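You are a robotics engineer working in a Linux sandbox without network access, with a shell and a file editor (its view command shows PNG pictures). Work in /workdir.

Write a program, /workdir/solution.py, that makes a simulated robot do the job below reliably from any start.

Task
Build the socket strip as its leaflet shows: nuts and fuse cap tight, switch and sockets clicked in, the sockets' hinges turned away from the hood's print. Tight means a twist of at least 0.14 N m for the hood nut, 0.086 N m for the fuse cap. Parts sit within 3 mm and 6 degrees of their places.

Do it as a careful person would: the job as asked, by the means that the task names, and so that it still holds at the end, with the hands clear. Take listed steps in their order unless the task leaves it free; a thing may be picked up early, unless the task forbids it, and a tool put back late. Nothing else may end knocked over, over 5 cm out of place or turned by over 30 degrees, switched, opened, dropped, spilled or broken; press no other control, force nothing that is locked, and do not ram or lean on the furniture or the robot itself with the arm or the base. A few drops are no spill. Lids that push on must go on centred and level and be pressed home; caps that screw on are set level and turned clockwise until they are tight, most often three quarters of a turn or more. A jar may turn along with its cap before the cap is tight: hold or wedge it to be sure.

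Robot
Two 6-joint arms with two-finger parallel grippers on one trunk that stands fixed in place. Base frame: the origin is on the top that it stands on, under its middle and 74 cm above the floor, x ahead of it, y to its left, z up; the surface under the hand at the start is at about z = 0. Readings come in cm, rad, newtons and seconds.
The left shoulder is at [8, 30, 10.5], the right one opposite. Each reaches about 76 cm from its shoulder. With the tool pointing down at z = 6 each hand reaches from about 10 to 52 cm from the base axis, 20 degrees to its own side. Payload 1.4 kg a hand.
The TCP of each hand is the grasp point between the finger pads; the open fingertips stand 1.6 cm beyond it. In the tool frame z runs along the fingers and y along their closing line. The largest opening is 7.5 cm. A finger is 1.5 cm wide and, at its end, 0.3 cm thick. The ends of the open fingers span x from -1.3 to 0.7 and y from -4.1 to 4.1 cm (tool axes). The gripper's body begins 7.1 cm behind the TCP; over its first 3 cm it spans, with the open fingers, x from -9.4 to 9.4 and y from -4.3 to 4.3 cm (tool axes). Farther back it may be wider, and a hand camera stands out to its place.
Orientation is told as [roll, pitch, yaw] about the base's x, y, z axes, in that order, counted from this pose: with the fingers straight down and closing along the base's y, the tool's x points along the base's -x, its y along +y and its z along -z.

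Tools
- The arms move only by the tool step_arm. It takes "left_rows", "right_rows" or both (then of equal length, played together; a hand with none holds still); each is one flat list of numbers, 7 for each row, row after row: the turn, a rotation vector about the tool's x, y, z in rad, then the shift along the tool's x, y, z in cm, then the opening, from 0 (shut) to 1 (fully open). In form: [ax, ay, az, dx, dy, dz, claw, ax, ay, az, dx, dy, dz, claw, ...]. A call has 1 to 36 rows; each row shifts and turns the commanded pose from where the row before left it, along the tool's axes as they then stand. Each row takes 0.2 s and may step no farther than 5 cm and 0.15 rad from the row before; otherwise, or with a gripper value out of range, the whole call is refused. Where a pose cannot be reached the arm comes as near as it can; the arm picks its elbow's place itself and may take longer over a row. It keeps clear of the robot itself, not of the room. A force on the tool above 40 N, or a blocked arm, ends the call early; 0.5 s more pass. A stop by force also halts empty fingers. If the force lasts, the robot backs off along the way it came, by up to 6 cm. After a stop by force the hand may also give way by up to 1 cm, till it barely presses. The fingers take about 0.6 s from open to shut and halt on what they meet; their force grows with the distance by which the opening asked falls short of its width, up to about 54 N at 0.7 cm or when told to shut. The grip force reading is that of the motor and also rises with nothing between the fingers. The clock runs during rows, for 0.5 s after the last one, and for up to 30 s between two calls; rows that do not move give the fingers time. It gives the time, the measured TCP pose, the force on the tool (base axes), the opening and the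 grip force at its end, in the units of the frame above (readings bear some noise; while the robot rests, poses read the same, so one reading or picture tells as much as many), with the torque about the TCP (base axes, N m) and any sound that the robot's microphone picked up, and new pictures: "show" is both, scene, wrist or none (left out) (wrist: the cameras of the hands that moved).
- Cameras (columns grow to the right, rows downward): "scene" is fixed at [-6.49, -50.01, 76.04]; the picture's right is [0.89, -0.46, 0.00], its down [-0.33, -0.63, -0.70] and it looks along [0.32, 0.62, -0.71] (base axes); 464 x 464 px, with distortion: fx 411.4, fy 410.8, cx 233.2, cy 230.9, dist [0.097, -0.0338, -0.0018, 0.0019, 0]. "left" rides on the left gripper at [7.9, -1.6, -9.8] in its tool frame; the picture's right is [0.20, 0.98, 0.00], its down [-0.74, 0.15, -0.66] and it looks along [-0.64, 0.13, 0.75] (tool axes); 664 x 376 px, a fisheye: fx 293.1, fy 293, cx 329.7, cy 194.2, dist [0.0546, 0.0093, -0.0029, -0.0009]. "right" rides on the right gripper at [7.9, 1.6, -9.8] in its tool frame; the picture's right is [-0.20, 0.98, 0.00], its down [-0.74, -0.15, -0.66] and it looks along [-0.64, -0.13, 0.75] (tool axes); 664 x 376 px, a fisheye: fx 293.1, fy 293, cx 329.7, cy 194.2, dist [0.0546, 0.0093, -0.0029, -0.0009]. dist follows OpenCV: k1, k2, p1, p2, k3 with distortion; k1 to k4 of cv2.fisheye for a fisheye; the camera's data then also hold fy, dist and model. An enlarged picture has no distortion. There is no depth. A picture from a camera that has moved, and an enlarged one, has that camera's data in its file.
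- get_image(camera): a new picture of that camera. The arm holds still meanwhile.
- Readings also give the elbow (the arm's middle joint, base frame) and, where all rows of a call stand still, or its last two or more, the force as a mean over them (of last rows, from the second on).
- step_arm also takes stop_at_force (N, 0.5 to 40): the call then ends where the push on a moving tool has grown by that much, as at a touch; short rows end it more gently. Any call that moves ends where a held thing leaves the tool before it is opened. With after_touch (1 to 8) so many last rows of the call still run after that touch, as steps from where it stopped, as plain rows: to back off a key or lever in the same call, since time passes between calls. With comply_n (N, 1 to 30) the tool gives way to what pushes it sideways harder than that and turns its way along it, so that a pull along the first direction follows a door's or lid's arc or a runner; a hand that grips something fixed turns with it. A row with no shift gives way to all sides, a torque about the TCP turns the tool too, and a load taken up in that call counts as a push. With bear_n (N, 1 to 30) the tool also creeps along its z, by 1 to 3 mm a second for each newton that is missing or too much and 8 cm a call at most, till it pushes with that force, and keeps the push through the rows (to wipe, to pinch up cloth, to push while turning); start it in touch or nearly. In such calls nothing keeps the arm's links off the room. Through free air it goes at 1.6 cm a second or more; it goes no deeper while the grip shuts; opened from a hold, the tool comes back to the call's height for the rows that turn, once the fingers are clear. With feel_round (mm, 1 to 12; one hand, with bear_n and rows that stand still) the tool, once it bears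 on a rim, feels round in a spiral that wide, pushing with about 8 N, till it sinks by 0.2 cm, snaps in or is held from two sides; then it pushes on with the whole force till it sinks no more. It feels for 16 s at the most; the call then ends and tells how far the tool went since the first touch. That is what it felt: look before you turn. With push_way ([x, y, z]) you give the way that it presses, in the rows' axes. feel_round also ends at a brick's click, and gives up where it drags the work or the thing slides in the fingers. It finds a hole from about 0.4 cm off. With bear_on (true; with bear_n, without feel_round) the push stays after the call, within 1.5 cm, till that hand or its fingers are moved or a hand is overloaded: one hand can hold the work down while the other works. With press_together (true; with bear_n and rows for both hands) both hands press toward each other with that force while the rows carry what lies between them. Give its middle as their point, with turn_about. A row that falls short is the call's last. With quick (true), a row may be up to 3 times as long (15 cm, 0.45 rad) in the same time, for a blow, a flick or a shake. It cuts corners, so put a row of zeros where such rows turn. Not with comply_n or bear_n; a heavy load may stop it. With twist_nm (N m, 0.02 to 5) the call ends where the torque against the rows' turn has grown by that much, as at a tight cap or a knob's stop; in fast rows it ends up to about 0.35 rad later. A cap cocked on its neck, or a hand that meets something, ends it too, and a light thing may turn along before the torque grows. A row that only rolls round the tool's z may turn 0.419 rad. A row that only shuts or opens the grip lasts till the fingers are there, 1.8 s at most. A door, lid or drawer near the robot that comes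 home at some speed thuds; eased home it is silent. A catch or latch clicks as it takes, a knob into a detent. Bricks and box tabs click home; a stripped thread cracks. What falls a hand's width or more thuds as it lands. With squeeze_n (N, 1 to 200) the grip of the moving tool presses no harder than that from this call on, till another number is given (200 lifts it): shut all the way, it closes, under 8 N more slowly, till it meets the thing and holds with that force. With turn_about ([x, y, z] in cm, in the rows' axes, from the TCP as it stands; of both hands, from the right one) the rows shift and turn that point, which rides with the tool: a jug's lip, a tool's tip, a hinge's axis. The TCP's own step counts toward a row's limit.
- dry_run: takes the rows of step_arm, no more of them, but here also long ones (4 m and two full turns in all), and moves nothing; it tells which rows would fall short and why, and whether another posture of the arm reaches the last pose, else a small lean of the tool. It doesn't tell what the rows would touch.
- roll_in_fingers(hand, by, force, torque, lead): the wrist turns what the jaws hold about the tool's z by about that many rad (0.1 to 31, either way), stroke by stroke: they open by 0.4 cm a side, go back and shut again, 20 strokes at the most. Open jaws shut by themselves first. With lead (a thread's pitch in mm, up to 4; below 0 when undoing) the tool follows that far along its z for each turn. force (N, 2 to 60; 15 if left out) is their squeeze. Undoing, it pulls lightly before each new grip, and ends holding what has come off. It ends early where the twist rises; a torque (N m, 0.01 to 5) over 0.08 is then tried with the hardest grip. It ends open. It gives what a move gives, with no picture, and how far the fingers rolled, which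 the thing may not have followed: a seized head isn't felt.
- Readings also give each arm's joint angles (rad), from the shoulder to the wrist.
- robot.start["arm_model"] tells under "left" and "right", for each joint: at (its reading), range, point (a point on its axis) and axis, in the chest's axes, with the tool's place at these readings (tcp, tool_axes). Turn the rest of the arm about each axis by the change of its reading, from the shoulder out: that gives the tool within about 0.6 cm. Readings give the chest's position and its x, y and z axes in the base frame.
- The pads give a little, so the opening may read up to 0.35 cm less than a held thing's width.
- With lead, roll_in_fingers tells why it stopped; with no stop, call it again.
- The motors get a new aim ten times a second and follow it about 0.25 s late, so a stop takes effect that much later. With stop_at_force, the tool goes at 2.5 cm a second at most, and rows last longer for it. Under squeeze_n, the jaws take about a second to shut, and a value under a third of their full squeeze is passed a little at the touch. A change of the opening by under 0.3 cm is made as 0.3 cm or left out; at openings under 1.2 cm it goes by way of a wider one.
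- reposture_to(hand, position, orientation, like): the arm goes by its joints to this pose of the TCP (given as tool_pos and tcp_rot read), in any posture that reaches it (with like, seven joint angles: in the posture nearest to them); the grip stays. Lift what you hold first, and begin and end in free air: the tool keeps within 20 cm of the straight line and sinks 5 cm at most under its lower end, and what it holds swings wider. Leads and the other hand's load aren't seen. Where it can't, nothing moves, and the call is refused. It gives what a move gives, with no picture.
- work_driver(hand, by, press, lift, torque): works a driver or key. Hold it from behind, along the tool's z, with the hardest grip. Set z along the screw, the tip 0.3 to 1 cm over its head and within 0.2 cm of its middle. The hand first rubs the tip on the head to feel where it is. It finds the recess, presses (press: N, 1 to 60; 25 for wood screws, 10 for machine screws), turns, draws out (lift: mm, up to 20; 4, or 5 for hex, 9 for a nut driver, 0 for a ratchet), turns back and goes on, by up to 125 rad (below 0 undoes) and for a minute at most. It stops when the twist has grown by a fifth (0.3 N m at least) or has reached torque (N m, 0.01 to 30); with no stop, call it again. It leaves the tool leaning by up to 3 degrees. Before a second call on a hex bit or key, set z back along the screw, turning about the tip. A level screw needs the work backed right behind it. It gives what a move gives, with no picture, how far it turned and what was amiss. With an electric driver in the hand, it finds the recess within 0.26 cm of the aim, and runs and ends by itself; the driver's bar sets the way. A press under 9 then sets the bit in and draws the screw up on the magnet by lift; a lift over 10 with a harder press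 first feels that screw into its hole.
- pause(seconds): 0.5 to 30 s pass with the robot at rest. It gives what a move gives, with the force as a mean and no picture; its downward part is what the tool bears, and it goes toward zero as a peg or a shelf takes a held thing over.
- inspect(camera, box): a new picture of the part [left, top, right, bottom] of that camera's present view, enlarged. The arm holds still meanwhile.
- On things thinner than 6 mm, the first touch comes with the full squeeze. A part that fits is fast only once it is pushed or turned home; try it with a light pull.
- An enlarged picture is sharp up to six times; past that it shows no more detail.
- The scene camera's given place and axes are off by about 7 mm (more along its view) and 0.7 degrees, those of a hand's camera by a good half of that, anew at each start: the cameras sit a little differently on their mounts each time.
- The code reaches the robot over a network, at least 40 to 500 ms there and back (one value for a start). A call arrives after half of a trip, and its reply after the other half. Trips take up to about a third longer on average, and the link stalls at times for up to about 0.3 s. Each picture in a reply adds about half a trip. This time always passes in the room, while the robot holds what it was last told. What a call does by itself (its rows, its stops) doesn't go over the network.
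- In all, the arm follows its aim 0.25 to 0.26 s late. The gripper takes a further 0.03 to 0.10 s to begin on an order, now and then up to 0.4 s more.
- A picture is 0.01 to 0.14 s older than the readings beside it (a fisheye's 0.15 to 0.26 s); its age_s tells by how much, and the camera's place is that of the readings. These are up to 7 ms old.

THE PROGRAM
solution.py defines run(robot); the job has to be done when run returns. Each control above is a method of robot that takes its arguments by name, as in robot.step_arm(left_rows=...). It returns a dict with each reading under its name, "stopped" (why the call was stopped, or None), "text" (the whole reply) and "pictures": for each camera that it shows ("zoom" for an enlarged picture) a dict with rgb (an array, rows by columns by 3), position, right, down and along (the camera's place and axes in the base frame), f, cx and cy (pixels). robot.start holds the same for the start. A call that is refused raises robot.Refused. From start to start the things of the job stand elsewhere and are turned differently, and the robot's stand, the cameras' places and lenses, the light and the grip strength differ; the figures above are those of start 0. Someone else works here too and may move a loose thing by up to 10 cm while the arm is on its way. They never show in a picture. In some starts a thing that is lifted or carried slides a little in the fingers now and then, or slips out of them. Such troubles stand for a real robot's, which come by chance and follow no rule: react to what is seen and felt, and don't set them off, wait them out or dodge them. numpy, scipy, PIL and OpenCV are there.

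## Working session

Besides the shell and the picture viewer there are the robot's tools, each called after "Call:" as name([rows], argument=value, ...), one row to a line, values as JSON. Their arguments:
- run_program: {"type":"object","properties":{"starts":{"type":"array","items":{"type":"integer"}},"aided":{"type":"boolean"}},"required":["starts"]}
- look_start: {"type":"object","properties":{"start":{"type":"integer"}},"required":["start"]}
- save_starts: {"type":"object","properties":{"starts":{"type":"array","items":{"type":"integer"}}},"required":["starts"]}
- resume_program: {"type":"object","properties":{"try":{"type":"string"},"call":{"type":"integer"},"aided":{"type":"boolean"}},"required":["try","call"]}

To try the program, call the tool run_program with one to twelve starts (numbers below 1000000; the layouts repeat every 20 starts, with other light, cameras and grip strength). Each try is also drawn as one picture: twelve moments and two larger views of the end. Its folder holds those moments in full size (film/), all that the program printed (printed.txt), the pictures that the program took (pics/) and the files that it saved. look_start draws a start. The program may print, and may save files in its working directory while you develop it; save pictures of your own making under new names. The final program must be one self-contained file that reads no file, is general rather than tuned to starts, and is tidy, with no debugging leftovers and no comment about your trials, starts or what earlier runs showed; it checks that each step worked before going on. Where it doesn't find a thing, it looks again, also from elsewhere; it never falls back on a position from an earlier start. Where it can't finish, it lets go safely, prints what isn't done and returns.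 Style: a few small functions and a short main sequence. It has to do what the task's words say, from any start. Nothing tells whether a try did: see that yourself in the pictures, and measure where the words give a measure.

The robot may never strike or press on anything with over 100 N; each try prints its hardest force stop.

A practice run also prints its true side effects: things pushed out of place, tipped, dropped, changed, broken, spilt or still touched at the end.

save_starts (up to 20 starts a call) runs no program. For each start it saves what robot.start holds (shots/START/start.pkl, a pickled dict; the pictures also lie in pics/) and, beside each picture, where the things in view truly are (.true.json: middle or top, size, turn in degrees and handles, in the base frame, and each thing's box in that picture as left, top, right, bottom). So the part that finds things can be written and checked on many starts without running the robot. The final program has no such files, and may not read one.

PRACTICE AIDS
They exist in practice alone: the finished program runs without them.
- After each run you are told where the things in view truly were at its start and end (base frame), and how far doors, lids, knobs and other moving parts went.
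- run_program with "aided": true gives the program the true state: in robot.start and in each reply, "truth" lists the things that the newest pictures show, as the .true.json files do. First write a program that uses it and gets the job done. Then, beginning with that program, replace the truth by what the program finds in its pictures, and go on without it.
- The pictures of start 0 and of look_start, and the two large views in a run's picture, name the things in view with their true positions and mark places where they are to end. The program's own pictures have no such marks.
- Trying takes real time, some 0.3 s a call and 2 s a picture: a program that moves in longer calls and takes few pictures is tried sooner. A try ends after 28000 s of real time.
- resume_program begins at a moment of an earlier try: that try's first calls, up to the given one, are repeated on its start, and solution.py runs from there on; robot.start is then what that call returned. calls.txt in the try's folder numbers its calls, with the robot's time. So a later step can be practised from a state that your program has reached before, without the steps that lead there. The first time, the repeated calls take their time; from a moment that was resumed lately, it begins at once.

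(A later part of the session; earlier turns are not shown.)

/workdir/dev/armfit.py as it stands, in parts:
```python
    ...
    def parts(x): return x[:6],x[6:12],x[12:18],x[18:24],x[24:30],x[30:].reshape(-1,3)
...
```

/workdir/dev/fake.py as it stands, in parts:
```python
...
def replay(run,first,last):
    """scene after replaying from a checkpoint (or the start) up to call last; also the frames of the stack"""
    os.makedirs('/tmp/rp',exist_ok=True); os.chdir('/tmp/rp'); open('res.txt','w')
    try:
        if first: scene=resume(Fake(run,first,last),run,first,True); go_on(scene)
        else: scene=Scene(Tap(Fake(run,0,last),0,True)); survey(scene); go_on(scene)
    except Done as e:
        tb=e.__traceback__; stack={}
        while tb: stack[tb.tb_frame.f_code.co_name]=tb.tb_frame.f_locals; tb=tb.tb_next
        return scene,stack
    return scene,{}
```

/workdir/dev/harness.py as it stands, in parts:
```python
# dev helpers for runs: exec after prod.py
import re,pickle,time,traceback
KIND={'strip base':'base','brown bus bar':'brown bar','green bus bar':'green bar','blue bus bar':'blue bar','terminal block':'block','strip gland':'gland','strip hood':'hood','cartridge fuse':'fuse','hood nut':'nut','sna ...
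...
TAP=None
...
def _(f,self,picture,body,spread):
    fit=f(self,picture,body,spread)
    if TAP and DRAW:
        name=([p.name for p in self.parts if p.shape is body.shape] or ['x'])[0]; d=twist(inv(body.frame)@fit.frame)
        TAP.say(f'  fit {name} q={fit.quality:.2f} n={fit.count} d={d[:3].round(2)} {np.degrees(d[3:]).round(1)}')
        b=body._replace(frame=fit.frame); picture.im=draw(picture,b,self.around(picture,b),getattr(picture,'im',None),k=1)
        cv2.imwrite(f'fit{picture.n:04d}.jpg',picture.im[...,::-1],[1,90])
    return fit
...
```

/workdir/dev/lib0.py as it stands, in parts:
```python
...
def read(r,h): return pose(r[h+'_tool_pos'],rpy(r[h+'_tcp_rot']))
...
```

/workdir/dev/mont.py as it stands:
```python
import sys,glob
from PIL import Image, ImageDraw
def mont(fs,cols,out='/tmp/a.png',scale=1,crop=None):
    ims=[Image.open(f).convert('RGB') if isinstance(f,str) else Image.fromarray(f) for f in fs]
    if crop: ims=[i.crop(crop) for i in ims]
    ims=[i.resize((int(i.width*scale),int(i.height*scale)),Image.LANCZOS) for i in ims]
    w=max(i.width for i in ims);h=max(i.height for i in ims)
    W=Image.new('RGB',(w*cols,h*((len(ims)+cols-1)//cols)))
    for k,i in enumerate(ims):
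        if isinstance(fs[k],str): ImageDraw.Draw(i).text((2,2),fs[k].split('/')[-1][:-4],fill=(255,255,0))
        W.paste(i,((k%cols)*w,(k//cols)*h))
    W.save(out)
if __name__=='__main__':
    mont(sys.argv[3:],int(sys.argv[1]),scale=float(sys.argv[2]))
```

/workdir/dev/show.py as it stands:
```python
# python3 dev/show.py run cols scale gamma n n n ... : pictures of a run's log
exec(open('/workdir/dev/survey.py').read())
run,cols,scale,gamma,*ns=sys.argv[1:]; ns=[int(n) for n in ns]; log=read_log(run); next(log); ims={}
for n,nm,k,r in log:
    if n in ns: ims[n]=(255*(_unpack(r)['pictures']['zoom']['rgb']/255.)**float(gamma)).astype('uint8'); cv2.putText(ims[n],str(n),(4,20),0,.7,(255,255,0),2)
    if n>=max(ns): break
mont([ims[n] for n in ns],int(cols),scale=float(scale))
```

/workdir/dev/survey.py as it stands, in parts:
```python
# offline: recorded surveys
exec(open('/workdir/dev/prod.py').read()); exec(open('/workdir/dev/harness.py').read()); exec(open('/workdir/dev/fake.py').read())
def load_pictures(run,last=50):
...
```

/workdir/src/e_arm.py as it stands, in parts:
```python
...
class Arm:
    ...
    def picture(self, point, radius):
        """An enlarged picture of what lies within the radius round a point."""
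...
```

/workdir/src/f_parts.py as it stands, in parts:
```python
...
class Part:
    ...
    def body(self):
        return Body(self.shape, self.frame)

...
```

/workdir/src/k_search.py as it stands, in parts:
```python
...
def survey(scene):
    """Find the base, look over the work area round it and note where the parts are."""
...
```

View /tmp/a.png

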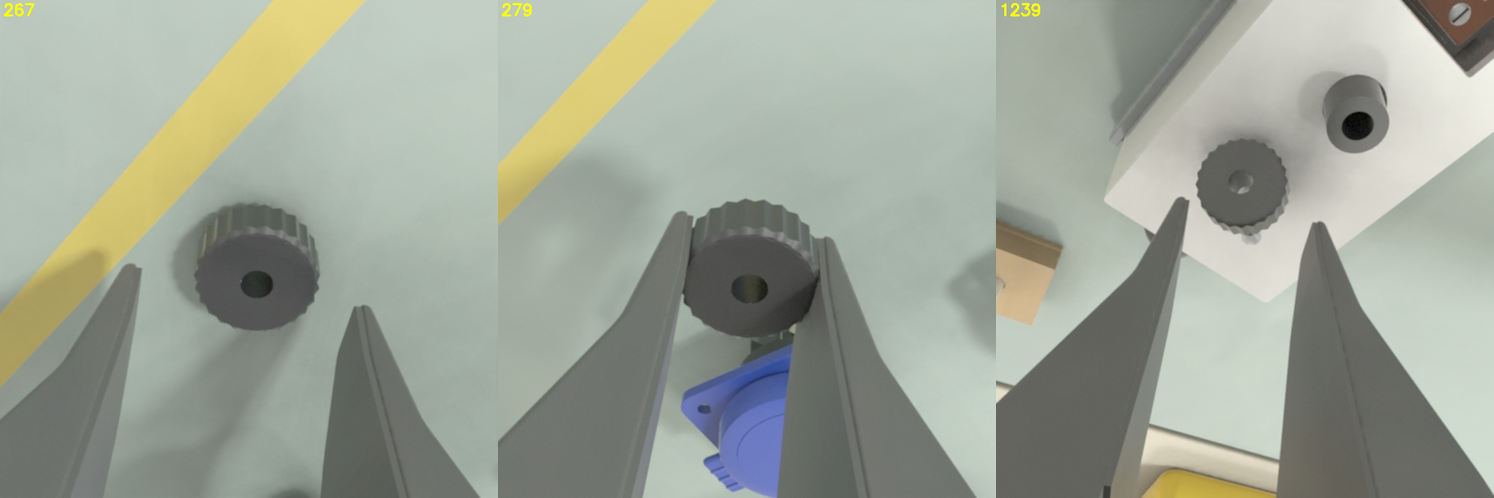

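View /tmp/b.png

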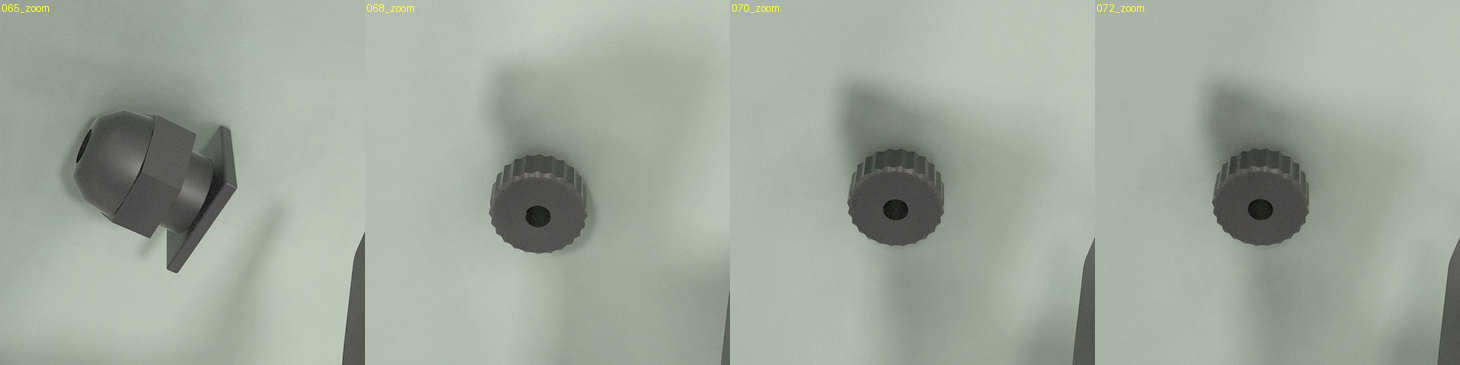

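```bash
cd /workdir; for n in 125 129; do echo == $n; cat runs/036_start$n/res.txt | cut -c1-170| head -110; done
```

```text
== 125
[3 3s] fingers left True (-27 +7 -41|-0.1 +0.3 +0.2)
[6 6s] fingers right True (+25 -6 -77|-0.2 -0.4 -0.2)
[6 6s] SEARCH base
[13 21s] place base (32.8 13.1 0.0|-95)
[52 71s] place base (32.7 13.4 0.0|-94)
[52 71s] workplace (55.0 11.5 0.0|0)
[52 71s] place hood (45.5 10.5 0.0|-86)
[52 71s] place socket (51.4 -14.9 0.0|-39)
[52 71s] place socket (33.3 -13.9 0.0|74)
[52 71s] place socket (12.9 -8.1 0.0|77)
[52 71s] place switch (26.3 -11.8 0.0|-101)
[52 71s] place block (28.5 43.4 0.0|63)
[52 71s] place cap (18.9 21.6 0.0|3)
[52 71s] place holder (46.0 31.2 0.0|96)
[52 71s] place brown bar (27.3 35.2 0.0|22)
[52 71s] place green bar (53.3 38.1 0.0|92)
[52 71s] place blue bar (53.6 13.6 0.0|92)
[52 71s] place nut (24.2 14.3 0.0|4)
[52 71s] place nut (22.2 -17.4 0.0|0)
[52 71s] workplace (54.3 11.6 0.0|0)
[52 71s] SEARCH gland
[71 106s] place gland (16.7 7.8 0.0|151)
[71 106s] ==== CHECKPOINT brown bar
[74 114s] pick brown bar (27.5 34.9 0.0|22) left cost 4.3 yaw 0 tilt 0 lean 0 to (30.2 8.5 0.9|-96)
[80 123s]    grip off (+27 +2 +3|+0.0 +0.4 -0.1) w 0.5
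[82 128s]   sight (+34 -15 +182|+0.3 +1.5 -0.7) base [-0.1  0.3] w 0.49
[86 142s]   seating (-0 +16 +54|-1.6 -1.2 +0.2) base [-0.   0.1]
[91 154s]   seating (+29 +5 +20|-0.8 +1.3 -1.2) base [-0.1  0. ]
[96 169s]   seating (+3 -17 +81|-6.7 +0.3 -0.8) base [-0.   0.1]
[101 181s]   seating (-2 -15 +65|-7.0 +1.5 -0.6) base [-0.  0.]
[106 194s]   seating (+8 -14 +63|-7.2 +2.1 -0.2) base [-0.1  0.1]
[111 207s]   seating (+26 -11 +35|-4.0 -2.6 -0.9) base [ 0. -0.]
[113 213s] FAILURE the brown bar does not drop into its slots
[116 218s] SEARCH base
[119 221s] place base (32.0 12.6 0.0|-96)
[122 228s] pick brown bar (29.6 8.8 0.6|-96) left cost 10.6 yaw 0 tilt 0 lean 0 to (29.6 8.6 0.9|-96)
[128 236s]    grip off (+31 -7 -21|-0.7 +0.7 -0.1) w 0.49
[130 238s]   sight (-17 -2 +139|-0.1 +0.7 +0.1) base [-0.1  0.1] w 0.49
[134 252s]   seating (+4 -6 +17|-2.9 -0.9 -0.4) base [ 0.  -0.1]
[135 254s] ==== CHECKPOINT green bar
[138 261s] pick green bar (53.7 38.4 0.0|92) left cost 3.6 yaw 0 tilt 0 lean 0 to (31.5 8.4 0.9|-96)
[144 270s]    grip off (-1 +3 +3|+0.1 +0.6 +0.1) w 0.49
[146 277s]   sight (-44 -53 +121|-0.9 +1.1 +0.6) base [-0.  0.] w 0.49
[150 291s]   seating (+29 -6 +35|-2.7 -3.3 -0.5) base [-0.  0.]
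[155 304s]   seating (+3 -4 +10|-3.4 -2.0 -0.5) base [-0.   0.1]
[160 318s]   seating (+4 -4 +10|-3.4 -2.3 -0.6) base [-0.1  0.1]
[165 330s]   seating (+8 -3 +6|-3.4 -1.6 -0.5) base [-0.   0.1]
[170 344s]   seating (+8 +3 -3|-1.5 -1.1 -0.3) base [-0.   0.1]
[171 346s] ==== CHECKPOINT blue bar
[174 351s] pick blue bar (53.5 13.5 0.0|91) left cost 30.5 yaw 180 tilt 0 lean -8 to (33.2 8.3 0.9|83)
[179 357s]    grip off (+4 -1 +11|-1.1 +0.8 +0.1) w 0.5
[181 360s]   sight (+11 -7 +135|+0.0 -0.6 -0.1) base [-0.   0.1] w 0.5
[185 374s]   seating (-15 +36 +58|+0.4 +0.8 -0.3) base [0.1 0.1]
[190 387s]   seating (+20 +17 +32|+0.8 +0.1 +0.6) base [-0. -0.]
[195 401s]   seating (+13 +13 -8|-1.4 +3.8 -0.3) base [0.  0.1]
[200 413s]   seating (+38 +7 +29|+1.7 -2.0 -0.1) base [-0.1 -0.1]
[205 428s]   seating (-4 +1 -3|+0.3 +0.6 -0.1) base [-0.2  0. ]
[206 430s] ==== CHECKPOINT gland
[209 435s] pick gland (16.8 7.8 0.0|151) left cost 0.7 yaw 180 tilt 0 lean 0 to (33.5 27.8 2.1|-98)
[214 442s]    grip off (-6 +1 +26|+0.0 -0.6 -0.2) w 2.63
[216 446s]   sight (+1 +22 +312|+1.3 +0.5 -0.0) base [0.1 0.1] w 2.63
[218 455s]     peck +3 -36 +91 F-0
[219 455s]   sight (-10 -6 +87|-0.5 +0.3 -1.0) base [-0.1 -0.1] w 2.63
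[220 459s]     peck -5 -0 +41 F1
[221 462s]     peck -7 +2 +2 F2
[225 467s]   seating (-4 -4 +1|-0.2 -1.8 +0.2) base [0. 0.]
[225 467s] ==== CHECKPOINT block
[228 473s] pick block (29.1 43.4 0.0|63) left cost 3.5 yaw 270 tilt 0 lean 0 to (32.3 19.1 0.8|83)
[232 478s]    grip off (+2 -9 -7|+0.2 -0.6 -0.0) w 1.69
[234 481s]   sight (+37 +29 +137|+1.1 -0.0 -0.1) base [ 0.  -0.2] w 1.69
[236 490s]     peck -9 +12 +4 F4
[237 490s]   sight (-2 +0 +4|-0.5 +0.1 -0.5) base [-0.1 -0. ] w 1.69
[241 494s]   seating (-6 -0 -1|+0.9 +0.8 +0.1) base [-0.1  0.1]
[241 494s] ==== CHECKPOINT hood
[244 499s] pick hood (45.3 10.7 0.0|-86) left cost 1.1 yaw 0 tilt 0 lean 0 to (31.3 12.8 2.2|-97)
[249 507s]    grip off (-5 -1 +1|+0.2 -0.5 +0.0) w 5.96
[251 510s]   sight (+95 -791 +563|-0.9 +0.7 -0.5) base [-0.2  0.9] w 5.96
[254 518s]     peck +11 +3 +184 F4
[255 522s]     peck +16 +2 +185 F5
[256 525s]     peck +5 +11 +186 F5
[257 528s]     peck +15 -2 +183 F4
[258 531s]     peck +31 +21 +185 F4
[259 534s]     peck +7 +10 +185 F6
[260 538s]     peck +38 +3 +184 F5
[261 541s]     peck +12 +17 +184 F4
[263 543s]   sight (+79 -842 +584|-0.7 +0.8 +0.3) base [0.2 0.7] w 5.96
[266 552s]     peck +13 +6 +187 F6
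[267 555s]     peck +18 +1 +187 F4
[268 558s]     peck +11 +5 +187 F7
[269 561s]     peck +18 -19 +187 F6
[270 564s]     peck +17 -1 +189 F4
[271 567s]     peck +4 -3 +187 F4
[272 571s]     peck +18 -19 +190 F6
[273 574s]     peck +13 +18 +188 F5
[275 576s]   sight (+24 -801 +577|-0.8 +0.8 +0.3) base [-0. -0.] w 5.96
[278 585s]     peck +8 -3 +187 F5
[279 588s]     peck +9 -8 +187 F4
[280 591s]     peck +2 +7 +186 F4
[281 594s]     peck +7 -14 +187 F5
[282 598s]     peck +7 -0 +184 F6
[283 601s]     peck -1 -8 +186 F6
[284 604s]     peck +25 -26 +186 F4
[285 607s]     peck +6 +12 +184 F5
[287 609s]   sight (+24 -825 +600|-0.9 +0.9 +0.1) base [0.1 0.1] w 5.96
[289 615s] FAILURE the hood does not enter its seat
[291 619s] SEARCH base
[345 727s]    ! the left upper arm leant on something, up to 38 N | hardest press of base, trunk or arm so far: 38 N | stops so far: 1 | stopped in row 27 (left hand): th
[346 728s] FAILURE the arm was stopped on its way
[405 840s] FAILURE the base is not to be seen
[405 840s] SEARCH base
== 129
[3 4s] fingers left True (-54 -14 -18|-0.5 +0.5 -0.2)
[6 7s] fingers right True (-2 +17 -56|-0.4 -0.4 -0.2)
[6 7s] SEARCH base
[12 15s] place base (33.3 31.9 0.0|-95)
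[48 47s] place base (33.3 31.9 0.0|-94)
[48 47s] workplace (54.3 31.3 0.0|0)
[48 47s] place hood (46.3 26.2 0.0|-96)
[48 47s] place socket (22.1 5.8 0.0|-55)
[48 47s] place socket (13.0 5.7 0.0|-166)
[48 47s] place socket (21.5 33.1 0.0|89)
[48 47s] place switch (17.7 24.4 0.0|131)
[48 47s] place block (11.4 37.3 0.0|-1)
[48 47s] place cap (32.5 8.6 0.0|5)
[48 47s] place holder (42.9 49.6 0.0|12)
[48 47s] place brown bar (35.0 61.8 0.0|108)
[48 47s] place green bar (12.5 49.1 0.0|80)
[48 47s] place blue bar (29.7 51.9 0.0|4)
[48 47s] place nut (22.1 42.2 0.0|-4)
[48 47s] place nut (11.3 23.0 0.0|-1)
[48 47s] place gland (44.7 60.8 0.0|128)
[48 47s] workplace (53.9 31.3 0.0|0)
[48 47s] ==== CHECKPOINT brown bar
[51 61s] pick brown bar (35.4 62.2 0.0|108) left cost 4.6 yaw 0 tilt 0 lean 0 to (30.8 27.8 0.9|-95)
[54 67s] FAILURE the left hand does not get to its grip
[56 72s] SEARCH base
[59 74s] place base (32.9 31.1 0.0|-96)
[62 84s] pick brown bar (35.2 61.8 0.0|108) left cost 5.8 yaw 180 tilt 0 lean 0 to (30.5 27.1 0.9|84)
[67 91s]    grip off (-4 -4 +1|-0.7 -0.8 -0.1) w 0.51
[69 95s]   sight (-5 +15 +167|+0.2 +0.3 -0.2) base [0. 0.] w 0.48
[73 108s]   seating (-14 +14 +29|+1.7 +3.6 -1.0) base [ 0. -0.]
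[78 121s]   seating (+2 +11 +2|+0.3 +1.8 -0.9) base [-0.1  0.2]
[83 134s]   seating (-1 +5 -6|+1.0 +1.6 -0.6) base [-0.   0.3]
[88 147s]   seating (+3 +11 +2|+0.5 +1.6 -0.9) base [-0.   0.1]
[93 159s]   seating (+2 +10 +4|+0.4 +2.1 -0.9) base [-0.1  0.2]
[98 171s]   seating (-3 +5 -10|+0.7 +1.8 -0.7) base [-0.1  0.2]
[100 176s] FAILURE the brown bar does not drop into its slots
[103 181s] SEARCH base
[106 184s] place base (32.4 32.7 0.0|-96)
[109 192s] pick brown bar (30.4 28.6 0.2|84) left cost 11.2 yaw 0 tilt 0 lean 0 to (30.0 28.7 0.9|84)
[115 200s]    grip off (+5 +4 -3|+0.1 -0.3 +0.1) w 0.51
[117 203s]   sight (-4 +35 +138|+0.3 -0.4 +0.4) base [0.1 0. ] w 0.51
[121 216s]   seating (+18 +9 +19|+2.3 -3.4 -0.3) base [-0.1  0.1]
[126 229s]   seating (+3 +0 +2|-0.7 -1.4 -0.5) base [ 0.  -0.3]
[131 242s]   seating (+3 -1 -2|-2.0 -1.6 -0.5) base [-0.1 -0.3]
[136 254s]   seating (+4 +7 -7|+1.6 -1.5 -0.5) base [-0.1 -0.3]
[141 268s]   seating (+5 +1 -5|-1.4 -1.6 -0.5) base [-0.  -0.2]
[146 280s]   seating (+5 +7 -10|+1.4 -1.4 -0.4) base [-0.1 -0.3]
[148 285s] FAILURE the brown bar does not drop into its slots
[151 290s] SEARCH base
[154 293s] place base (31.9 31.0 0.0|-96)
[158 306s] pick brown bar (29.6 27.1 0.2|84) left cost 11.9 yaw 180 tilt 0 lean 0 to (29.4 27.0 0.9|84)
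[164 315s]    grip off (-22 -1 -38|-0.2 +1.9 -0.1) w 0.48
[166 317s]   sight (+7 +28 +162|+0.5 +1.0 -0.4) base [-0.  -0.1] w 0.48
[170 331s]   seating (+5 -3 +23|-3.3 -3.9 +1.0) base [-0.1  0. ]
[175 344s]   seating (-4 +8 +21|+1.6 +3.0 -0.4) base [-0. -0.]
[180 357s]   seating (-3 +18 +79|+0.3 +7.8 -1.5) base [-0.   0.1]
[185 370s]   seating (-2 +8 -1|-0.0 +1.9 -0.8) base [-0.   0.1]
[190 383s]   seating (-1 +6 -8|+0.9 +1.5 -0.6) base [-0.   0.3]
[195 395s]   seating (-3 +6 -6|+0.8 +1.8 -0.6) base [-0.   0.3]
[197 400s] FAILURE the brown bar does not drop into its slots
[200 405s] SEARCH base
[203 408s] place base (31.3 32.4 0.0|-96)
[206 415s] pick brown bar (29.2 28.3 0.3|84) left cost 10.6 yaw 0 tilt 0 lean 0 to (28.9 28.4 0.9|84)
[213 426s]    grip off (-0 +5 -59|+0.3 -0.8 +0.0) w 0.48
[215 428s]   sight (+13 +21 +143|+0.1 -0.3 +0.8) base [ 0.  -0.2] w 0.48
[219 442s]   seating (+25 +20 +30|+1.6 -3.7 +0.8) base [0.  0.1]
[224 455s]   seating (+3 +6 -3|+1.5 -1.5 -0.4) base [-0.  -0.2]
[229 467s]   seating (+2 +5 +2|+1.3 -1.9 -0.5) base [-0.1 -0.2]
[234 480s]   seating (+5 +7 -8|+1.6 -1.9 -0.5) base [-0.1 -0.2]
[239 493s]   seating (+5 +7 -7|+1.4 -1.7 -0.4) base [-0.1 -0.3]
[244 505s]   seating (+5 +6 -3|+1.3 -1.6 -0.5) base [-0.1 -0.3]
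[246 510s] FAILURE the brown bar does not drop into its slots
[246 510s] FAILURE the brown bar could not be fitted
[247 514s] END cpu 41
```

```bash
cd /workdir; for n in 132 139; do echo == $n; cat runs/036_start$n/res.txt | cut -c1-170| head -125 | grep -v '^\[[0-9]* [0-9]*s\] place [^bs]'; done; ls -l --time-style=full-iso runs/036_start124/state*.pkl runs/036_start124/solution.py runs/036_start124/fit1239.jpg | cut -c30-
```

```text
== 132
[3 4s] fingers left False (+0 +0 +0|-0.0 -0.0 -0.0)
[4 4s] fingers left True (-18 +5 -94|+0.0 +0.4 -0.2)
[7 8s] fingers right True (+74 -8 -55|-0.3 -0.3 -0.0)
[7 8s] SEARCH base
[13 17s] place base (31.3 28.4 0.0|106)
[49 60s] place base (31.3 28.4 0.0|106)
[49 60s] workplace (54.9 31.2 0.0|0)
[49 60s] place socket (31.2 6.7 0.0|-104)
[49 60s] place socket (14.0 19.9 0.0|-178)
[49 60s] place socket (17.6 31.7 0.0|159)
[49 60s] place switch (12.0 6.0 0.0|-91)
[49 60s] place block (30.1 51.0 0.0|-148)
[49 60s] place brown bar (28.3 55.7 0.0|1)
[49 60s] place blue bar (16.2 52.6 0.0|111)
[49 60s] workplace (54.2 31.5 0.0|0)
[49 60s] SEARCH nut
[52 71s] ==== CHECKPOINT brown bar
[55 74s] SEARCH brown bar
[58 80s] place brown bar (28.0 55.3 0.0|1)
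[58 80s]    ELSEWHERE brown bar (28.2 55.7 0.0|1) -> (28.0 55.3 0.0|1)
[61 85s] pick brown bar (28.2 55.4 0.0|1) left cost 6.1 yaw 0 tilt 0 lean 0 to (31.9 33.0 0.9|-74)
[66 93s]    grip off (+11 +4 -11|+0.4 +0.8 -0.2) w 0.5
[68 97s]   sight (-10 +34 +150|+0.2 +0.6 -0.4) base [-0.3 -0. ] w 0.5
[72 112s]   seating (-5 -7 +36|-2.4 +1.7 +0.1) base [0. 0.]
[77 125s]   seating (-2 -4 +27|-4.1 -2.6 -0.2) base [ 0. -0.]
[82 139s]   seating (+1 -5 +49|-2.7 -2.2 -0.0) base [0. 0.]
[87 153s]   seating (+8 -1 -1|-2.4 -1.0 -0.3) base [-0.   0.1]
[88 156s] ==== CHECKPOINT green bar
[91 160s] SEARCH green bar
[94 165s]    ELSEWHERE green bar (41.9 60.4 0.0|175) -> (41.9 60.3 0.0|175)
[97 170s] pick green bar (42.0 60.6 0.0|175) left cost 1.0 yaw 180 tilt 0 lean 0 to (29.7 32.4 0.9|107)
[102 177s]    grip off (-5 -1 +20|-0.3 +0.5 -0.9) w 0.5
[104 182s]   sight (-3 +1 +154|-0.4 +0.5 +0.6) base [ 0.1 -0. ] w 0.5
[108 197s]   seating (-31 +4 +28|-0.0 +2.6 -0.2) base [0.1 0.1]
[113 211s]   seating (+3 +5 +5|-0.4 +0.2 -0.2) base [-0.   0.1]
[114 214s] ==== CHECKPOINT blue bar
[117 222s] pick blue bar (16.0 52.8 0.0|111) left cost 4.2 yaw 0 tilt 0 lean 0 to (27.8 31.9 0.9|-72)
[123 232s]    grip off (-2 +5 -2|+0.1 -0.5 -0.3) w 0.5
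[125 240s]   sight (+3 -20 +146|+0.3 +0.0 +0.4) base [ 0.1 -0. ] w 0.5
[129 254s]   seating (+23 -6 +27|-3.0 -2.6 -0.6) base [ 0. -0.]
[134 268s]   seating (-1 -4 +7|-2.0 -0.6 -0.2) base [0.  0.2]
[135 271s] ==== CHECKPOINT gland
[140 279s] pick gland (9.7 46.6 0.0|75) left cost 18.0 yaw 0 tilt 0 lean -16 to (17.0 48.7 0.0|0)
[146 290s]    grip off (-26 +5 -8|-0.6 -1.3 +2.1) w 2.35
[154 311s] pick gland (17.3 48.8 0.0|0) left cost 0.9 yaw 180 tilt 0 lean 0 to (35.6 14.3 2.1|108)
[160 321s]    grip off (-12 +1 +2|+0.6 +0.5 +0.1) w 2.62
[162 330s]   sight (+33 -9 +319|+1.0 -0.6 +1.1) base [-0.2 -0. ] w 2.62
[164 339s]     peck +6 -22 +119 F-0
[165 339s]   sight (-8 -3 +107|+0.8 +0.3 -0.6) base [0.  0.2] w 2.62
[166 344s]     peck -1 -13 +79 F1
[167 347s]     peck +1 -10 +48 F1
[168 350s]     peck +4 -15 +22 F1
[169 354s]     peck +5 -21 +4 F-1
[173 358s]   seating (+1 -1 +13|-0.0 -2.0 -0.1) base [0.  0.1]
[173 358s] ==== CHECKPOINT block
[176 365s] pick block (29.6 50.7 0.0|-148) left cost 0.9 yaw 180 tilt 0 lean 0 to (32.8 23.0 0.8|108)
[182 376s]    grip off (-0 -3 +0|-0.1 -0.4 -0.4) w 3.7
[184 381s]   sight (+12 -15 +169|-0.2 +2.5 +0.5) base [-0.  -0.1] w 3.7
[186 392s]     peck +25 +10 +36 F3
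[187 392s]   sight (+30 +14 +39|+0.4 +0.4 +0.0) base [ 0.1 -0.1] w 3.7
[189 402s]     peck -9 -3 -3 F0
[190 402s]   sight (-12 -1 -6|+0.8 -0.6 -0.1) base [0. 0.] w 3.7
[194 407s]   seating (-7 -0 -9|-0.2 -0.1 -0.3) base [-0.   0.1]
[194 407s] ==== CHECKPOINT hood
[197 416s] pick hood (43.3 31.7 0.0|-89) left cost 0.6 yaw 180 tilt 0 lean 0 to (31.0 28.9 2.2|108)
[203 427s]    grip off (+14 +1 +13|+0.3 +0.7 -0.2) w 5.97
[205 433s]   sight (+4 +812 +642|+1.0 -1.2 +1.7) base [ 0. -0.] w 5.97
[208 443s]     peck -1 -18 +186 F6
[209 447s]     peck +2 -10 +164 F2
[210 450s]     peck -6 +11 +131 F-1
[211 454s]     peck -19 +7 +111 F3
[212 457s]     peck -17 +7 +109 F1
[213 460s]     peck -14 -2 +105 F1
[214 464s]     peck -24 -0 +87 F3
[215 467s]     peck -19 +1 +93 F3
[216 470s]     peck -18 -3 +85 F1
[217 474s]     peck -18 +2 +61 F-2
[218 477s]     peck -15 +3 +32 F3
[219 480s]     peck -15 +0 +27 F3
[220 484s]     peck -20 +4 +25 F2
[221 487s]     peck -11 -4 +25 F4
[222 491s]     peck -4 +1 -5 F1
[225 496s] ==== CHECKPOINT nut
[228 502s] SEARCH nut
[231 508s]    ELSEWHERE nut (53.4 19.3 0.0|-4) -> (53.8 19.5 0.0|-5)
[231 508s] FAILURE no hand can take the nut
[231 508s] SEARCH strip
[234 513s] place strip (30.8 28.8 0.0|108)
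[234 513s] FAILURE no hand can take the nut
[234 513s] SEARCH strip
[237 518s] place strip (30.7 28.8 0.0|108)
[240 524s] SEARCH nut
[243 530s]    ELSEWHERE nut (53.7 19.4 0.0|-6) -> (53.5 19.4 0.0|-4)
[246 536s] SEARCH nut
[249 542s]    ELSEWHERE nut (53.5 19.4 0.0|-4) -> (53.5 19.4 0.0|-4)
[252 549s] SEARCH nut
[255 555s]    ELSEWHERE nut (53.5 19.4 0.0|-4) -> (53.4 19.4 0.0|-5)
[258 562s] pick nut (54.2 19.2 0.0|-5) left cost 23.2 yaw 0 tilt 30 lean 0 to (43.0 18.8 0.0|-90)
[261 569s] FAILURE the left hand does not get to its grip
[264 575s] SEARCH strip
[267 578s] place strip (30.4 29.0 0.0|108)
[267 578s] FAILURE no hand can take the nut
[267 578s] SEARCH strip
[270 582s] place strip (30.4 28.9 0.0|108)
[270 582s] FAILURE no hand can take the nut
[270 582s] FAILURE the nut could not be fitted
[271 587s] END cpu 48
== 139
[3 3s] fingers left True (-36 -47 -21|-0.3 +0.3 -0.4)
[6 7s] fingers right True (-5 +49 +50|+0.0 -0.0 -0.1)
[6 7s] SEARCH base
[13 23s] place base (27.5 5.5 0.0|-92)
[53 79s] place base (27.6 5.5 0.0|-92)
[53 79s] workplace (49.6 6.6 0.0|0)
[53 79s] place socket (45.2 -17.7 0.0|146)
[53 79s] place socket (18.6 -22.2 0.0|177)
[53 79s] place socket (16.1 -13.8 0.0|-93)
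[53 79s] place switch (41.4 25.6 0.0|100)
[53 79s] place block (17.4 0.1 0.0|44)
[53 79s] place brown bar (23.1 31.1 0.0|177)
[53 79s] place blue bar (4.8 16.2 0.0|155)
[53 79s] workplace (49.4 6.5 0.0|0)
[53 79s] SEARCH gland
[77 131s] ==== CHECKPOINT brown bar
[80 136s] pick brown bar (23.2 30.5 0.0|177) left cost 4.4 yaw 180 tilt 0 lean 0 to (24.8 1.9 0.9|90)
[85 143s]    grip off (+14 +1 +1|-0.3 +0.1 +0.0) w 0.49
[87 148s]   sight (-10 -52 +183|-0.9 -0.8 +0.1) base [-0.3  0.4] w 0.49
[91 162s]   seating (-25 +12 +45|+2.9 +1.8 -0.3) base [0.1 0.1]
[96 175s]   seating (-3 +15 +32|+1.9 +1.7 -0.8) base [-0.   0.1]
[101 188s]   seating (-6 +17 +39|+2.2 +3.2 -1.1) base [-0.   0.1]
[106 202s]   seating (-2 +17 +35|+2.2 +2.3 -0.9) base [0.  0.3]
[111 215s]   seating (-4 +16 +34|+2.2 +2.2 -0.8) base [0.  0.3]
[116 228s]   seating (-5 +16 +38|+2.1 +2.6 -0.9) base [-0.1  0.2]
[118 233s] FAILURE the brown bar does not drop into its slots
[122 240s] SEARCH base
[125 243s] place base (25.8 7.7 0.0|-90)
[128 250s] pick brown bar (24.6 3.2 0.6|90) left cost 7.1 yaw 180 tilt 0 lean 0 to (23.8 3.5 0.9|90)
[131 256s] FAILURE the left hand does not get to its grip
[135 262s] SEARCH base
[138 266s] place base (25.8 7.6 0.0|-91)
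[142 280s] pick brown bar (24.1 3.2 0.7|90) right cost 5.9 yaw 0 tilt 0 lean 0 to (23.7 3.5 0.9|89)
[149 291s]    grip off (-3 +5 -12|+0.1 -0.6 -0.2) w 0.49
[151 293s]   sight (+41 +48 +166|+0.3 -0.9 -1.5) base [ 0.3 -0.1] w 0.49
[155 307s]   seating (+25 -4 +26|-4.8 -2.5 -0.0) base [ 0.  -0.1]
[160 320s]   seating (+3 +14 +7|+2.4 +0.2 +0.0) base [-0.1 -0.2]
[161 323s] ==== CHECKPOINT green bar
[165 332s] SEARCH green bar
[168 336s]    ELSEWHERE green bar (26.2 35.4 0.0|-0) -> (25.7 35.3 0.0|-1)
[171 342s] pick green bar (25.9 35.3 0.0|-1) left cost 5.0 yaw 0 tilt 0 lean 0 to (29.0 -14.7 0.0|180)
[176 349s]    grip off (-4 +1 +6|-0.1 +0.4 +0.0) w 0.49
[185 371s] pick green bar (29.3 -14.5 0.0|-178) right cost 1.0 yaw 180 tilt 0 lean 0 to (26.1 3.1 0.9|-90)
[191 380s]    grip off (-5 +0 +4|-0.2 +0.2 +0.3) w 0.49
[193 385s]   sight (+51 +12 +101|-0.7 -0.3 -0.7) base [-0.2  0.2] w 0.49
[197 398s]   seating (-29 -0 +25|-3.9 +2.8 +0.1) base [-0.  0.]
[202 412s]   seating (-5 -14 +30|-1.7 +2.4 +0.9) base [ 0.1 -0. ]
[207 425s]   seating (-5 -3 -1|-2.2 +0.6 +0.1) base [ 0.1 -0.1]
[208 427s] ==== CHECKPOINT blue bar
[211 432s] pick blue bar (4.6 16.7 0.0|155) right cost 5.7 yaw 180 tilt 0 lean 0 to (28.0 3.2 0.9|-90)
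[213 434s]    ! right hand out of reach, approached as far as the arm can: row 1 (row 1: the arm would meet the robot's body; short by 0.4 cm and 0.017 rad)
[215 436s]    ! right hand out of reach, approached as far as the arm can: row 1 (row 1: the arm would meet the robot's body; short by 0.4 cm and 0.0 rad)
[216 437s] FAILURE the right hand does not get to its grip
[219 442s] SEARCH base
[223 453s] place base (25.8 7.3 0.0|-91)
[230 468s] pick blue bar (4.8 16.6 0.0|155) right cost 21.1 yaw 0 tilt 0 lean 16 to (27.7 3.1 0.9|89)
[235 475s]    grip off (-29 -4 -13|-0.4 +0.1 -0.0) w 0.49
[237 479s]   sight (+31 +49 +202|-2.0 -0.1 -1.2) base [ 0.4 -0.1] w 0.49
[241 493s]   seating (+18 +4 +36|-2.1 -2.5 +0.0) base [0. 0.]
[246 506s]   seating (-5 +0 +2|-0.2 -0.0 +0.0) base [-0.1 -0.2]
[247 508s] ==== CHECKPOINT gland
[251 517s] SEARCH gland
[266 543s]    ELSEWHERE gland (30.6 19.9 0.0|-1) -> (22.5 2.3 0.0|179)
[269 549s] SEARCH gland
[288 597s]    ELSEWHERE gland (22.5 2.3 0.0|179) -> (22.5 -1.5 0.0|179)
[291 603s] SEARCH gland
[294 607s]    ELSEWHERE gland (22.5 -1.5 0.0|179) -> (22.8 -0.0 0.0|178)
[297 614s] SEARCH gland
[303 623s]    ELSEWHERE gland (22.8 -0.0 0.0|178) -> (22.9 -3.4 0.0|-180)
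[307 636s] SEARCH gland
[396 809s]    ELSEWHERE gland (22.9 -3.4 0.0|-180) -> (29.9 20.7 0.0|-0)
[399 817s] pick gland (29.5 21.0 0.0|-0) left cost 11.6 yaw 0 tilt 0 lean 0 to (26.0 22.1 2.1|-90)
[402 823s] FAILURE the left hand does not get to its grip
[404 827s] SEARCH base
[407 829s] place base (26.5 6.1 0.0|-90)
[410 837s] SEARCH gland
[419 851s]    ELSEWHERE gland (29.4 21.0 0.0|-0) -> (30.3 -8.4 0.0|-2)
[422 860s] pick gland (29.7 -8.4 0.0|1) left cost 10.4 yaw 0 tilt 0 lean 0 to (26.5 21.1 2.1|-90)
[428 870s] FAILURE the gland is not to be seen in the fingers
[428 870s] SEARCH base
[460 940s]    ! the left upper arm leant on something, up to 6 N | heard: thud | stopped in row 10 (left hand): the held thing left the tool; the commanded pose is now th
[461 941s] FAILURE the arm was stopped on its way
[516 1052s] FAILURE the base is not to be seen
[516 1052s] SEARCH base
[642 1328s] FAILURE the base is not to be seen
[642 1328s] SEARCH base
[759 1580s] FAILURE the base is not to be seen
[759 1580s] FAILURE the gland could not be fitted
[760 1586s] END cpu 311
866 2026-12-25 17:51:39.705561147 +0000 runs/036_start124/fit1239.jpg
836 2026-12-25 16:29:23.304864210 +0000 runs/036_start124/solution.py
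829 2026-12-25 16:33:52.140677346 +0000 runs/036_start124/state122.pkl
731 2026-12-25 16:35:01.913796332 +0000 runs/036_start124/state147.pkl
570 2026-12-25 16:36:05.922392724 +0000 runs/036_start124/state167.pkl
414 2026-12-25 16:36:56.519338254 +0000 runs/036_start124/state186.pkl
182 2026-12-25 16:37:39.158699932 +0000 runs/036_start124/state205.pkl
025 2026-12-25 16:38:38.205557766 +0000 runs/036_start124/state235.pkl
931 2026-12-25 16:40:25.557787870 +0000 runs/036_start124/state264.pkl
```

```bash
cd /workdir; export OMP_NUM_THREADS=1; python3 - <<'E'
import re
s=open('dev/harness.py').read()
s=s.replace("""        b=body._replace(frame=fit.frame); picture.im""","""        A=picture.arm; pickle.dump(dict(n=picture.n,hand=A.hand,eye=picture.frame,tool=picture.tool,width=picture.width,name=name,prior=body.frame,spread=spread,frame=fit.frame,q=fit.quality,
            load=A.load and self.parts.index(A.load),grip=A.grip,frames=[p.frame for p in self.parts],seats=[p.seat for p in self.parts],seated=[self.parts.index(p) for p in self.seated],truth=TAP.truth,why=sys._getframe(3).f_code.co_name+'/'+sys._getframe(2).f_code.co_name),open('fits.pkl','ab'))
        b=body._replace(frame=fit.frame); picture.im""").replace("import re,pickle,time,traceback","import re,pickle,time,traceback,sys")
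open('dev/harness.py','w').write(s)
s=open('dev/fake.py').read()
s=s.replace("os.makedirs('/tmp/rp',exist_ok=True); os.chdir('/tmp/rp'); open('res.txt','w')","d='/tmp/rp/'+run; os.makedirs(d,exist_ok=True); os.chdir(d); open('res.txt','w'); open('fits.pkl','w')")
open('dev/fake.py','w').write(s)
E
cp -r src /workdir/dev/old/src036; cat > /tmp/dump.py <<'E'
SRC='/workdir/dev/old/src036'
exec(open('/workdir/dev/survey.py').read())
run,last=sys.argv[1],int(sys.argv[2])
replay(run,0,last); os.system(f'cp fits.pkl /workdir/runs/{run}/')
E
(for a in "036_start124 420" "036_start129 247" "036_start132 270"; do python3 /tmp/dump.py $a; done) > /tmp/d1.log 2>&1 &
(for a in "036_start139 430" "036_start125 290"; do python3 /tmp/dump.py $a; done) > /tmp/d2.log 2>&1 &
cd runs; python3 ../dev/mont.py 3 0.75 036_start129/fit00{78,83}.jpg 036_start129/fit0131.jpg 036_start139/fit0{106,111}.jpg 036_start125/fit0101.jpg
```

```text
(no output)
```

View /tmp/a.png

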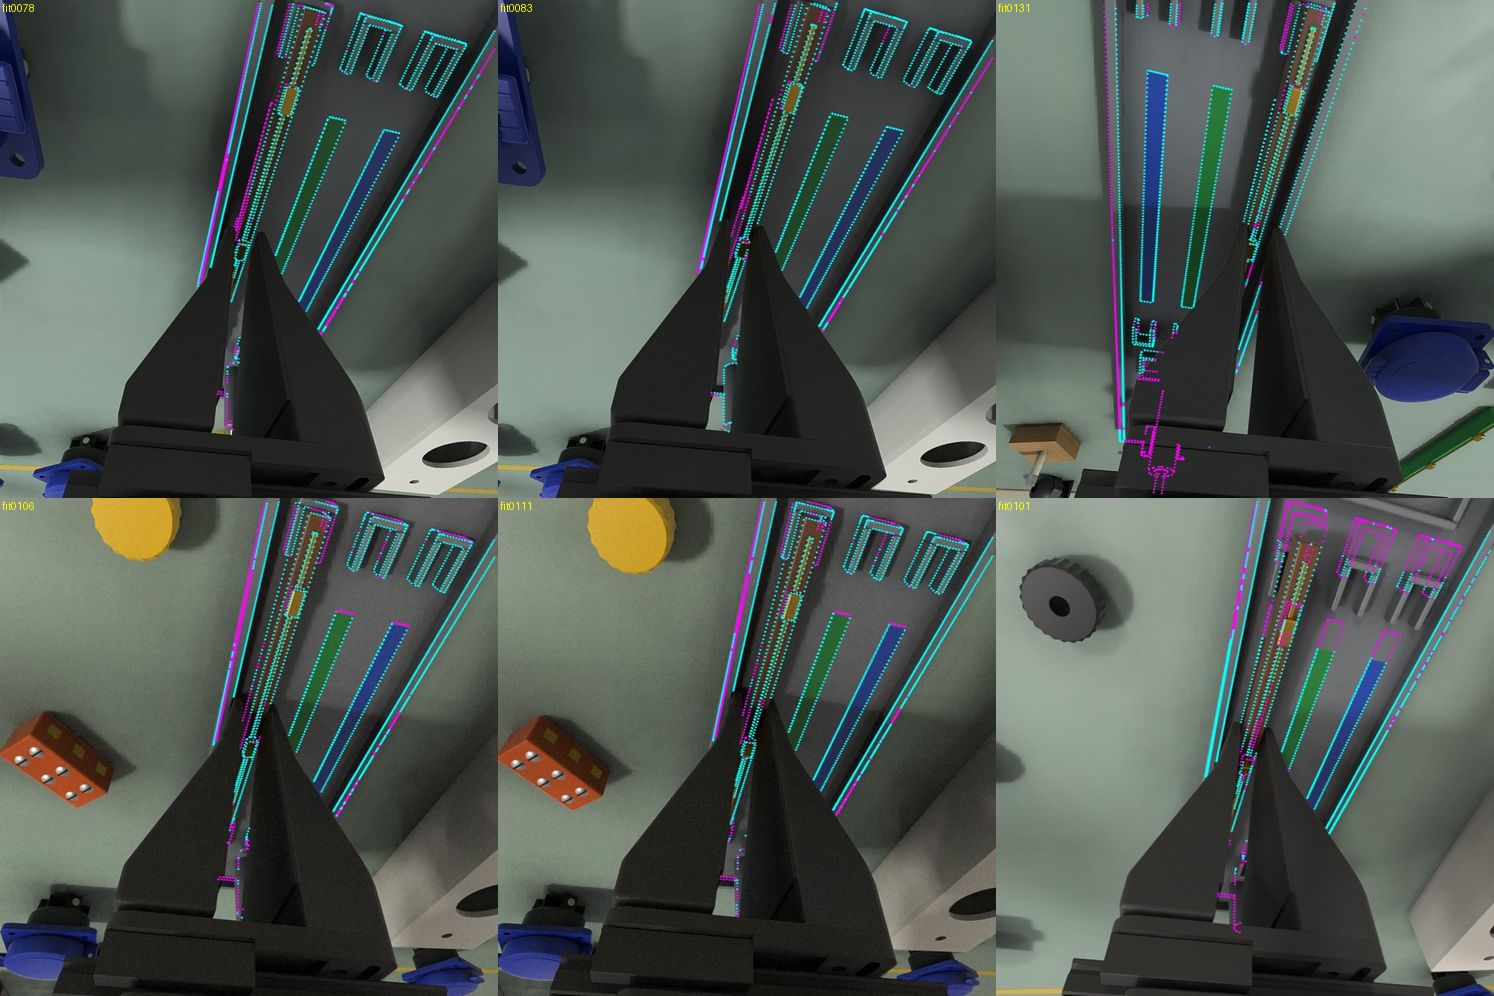

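```bash
cd /workdir; export OMP_NUM_THREADS=1; python3 dev/show.py 036_start139 2 1.1 .6 125 128; cp /tmp/a.png /tmp/b.png; python3 dev/show.py 036_start129 2 1.1 .6 106 109; python3 dev/mont.py 1 1 /tmp/b.png /tmp/a.png;  grep -E '^\[(125|128)\]' runs/036_start139/trace.txt; grep -E '^\[(109|158|206)\]' runs/036_start129/trace.txt; cat /tmp/d1.log /tmp/d2.log
```

```text
[125]   spot base q=0.78 n=1144 (25.4 7.8 -0.2|-90)
[125] RES place base (25.8 7.7 0.0|-90)
[128]   fit brown bar q=0.80 n=649 d=[ 0.18 -0.09 -0.02] [ 1.5 -0.9  0.2]
[128]   fit brown bar q=0.80 n=649 d=[ 0.18 -0.09 -0.02] [ 1.5 -0.9  0.2]
[128] RES pick brown bar (24.6 3.2 0.6|90) left cost 7.1 yaw 180 tilt 0 lean 0 to (23.8 3.5 0.9|90)
[109]   fit brown bar q=0.77 n=328 d=[ 0.56  0.15 -0.22] [ 0.5 -0.3  0.6]
[109]   fit brown bar q=0.77 n=328 d=[ 0.56  0.15 -0.22] [ 0.5 -0.3  0.6]
[109] RES pick brown bar (30.4 28.6 0.2|84) left cost 11.2 yaw 0 tilt 0 lean 0 to (30.0 28.7 0.9|84)
[158]   fit brown bar q=0.77 n=475 d=[-0.49 -0.01  0.14] [-0.2  0.1  0.5]
[158]   fit brown bar q=0.77 n=475 d=[-0.49 -0.01  0.14] [-0.2  0.1  0.5]
[158] RES pick brown bar (29.6 27.1 0.2|84) left cost 11.9 yaw 180 tilt 0 lean 0 to (29.4 27.0 0.9|84)
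[206]   fit brown bar q=0.77 n=348 d=[ 0.61  0.11 -0.15] [ 0.3 -0.3  0.7]
[206]   fit brown bar q=0.77 n=348 d=[ 0.61  0.11 -0.15] [ 0.3 -0.3  0.7]
[206] RES pick brown bar (29.2 28.3 0.3|84) left cost 10.6 yaw 0 tilt 0 lean 0 to (28.9 28.4 0.9|84)
```

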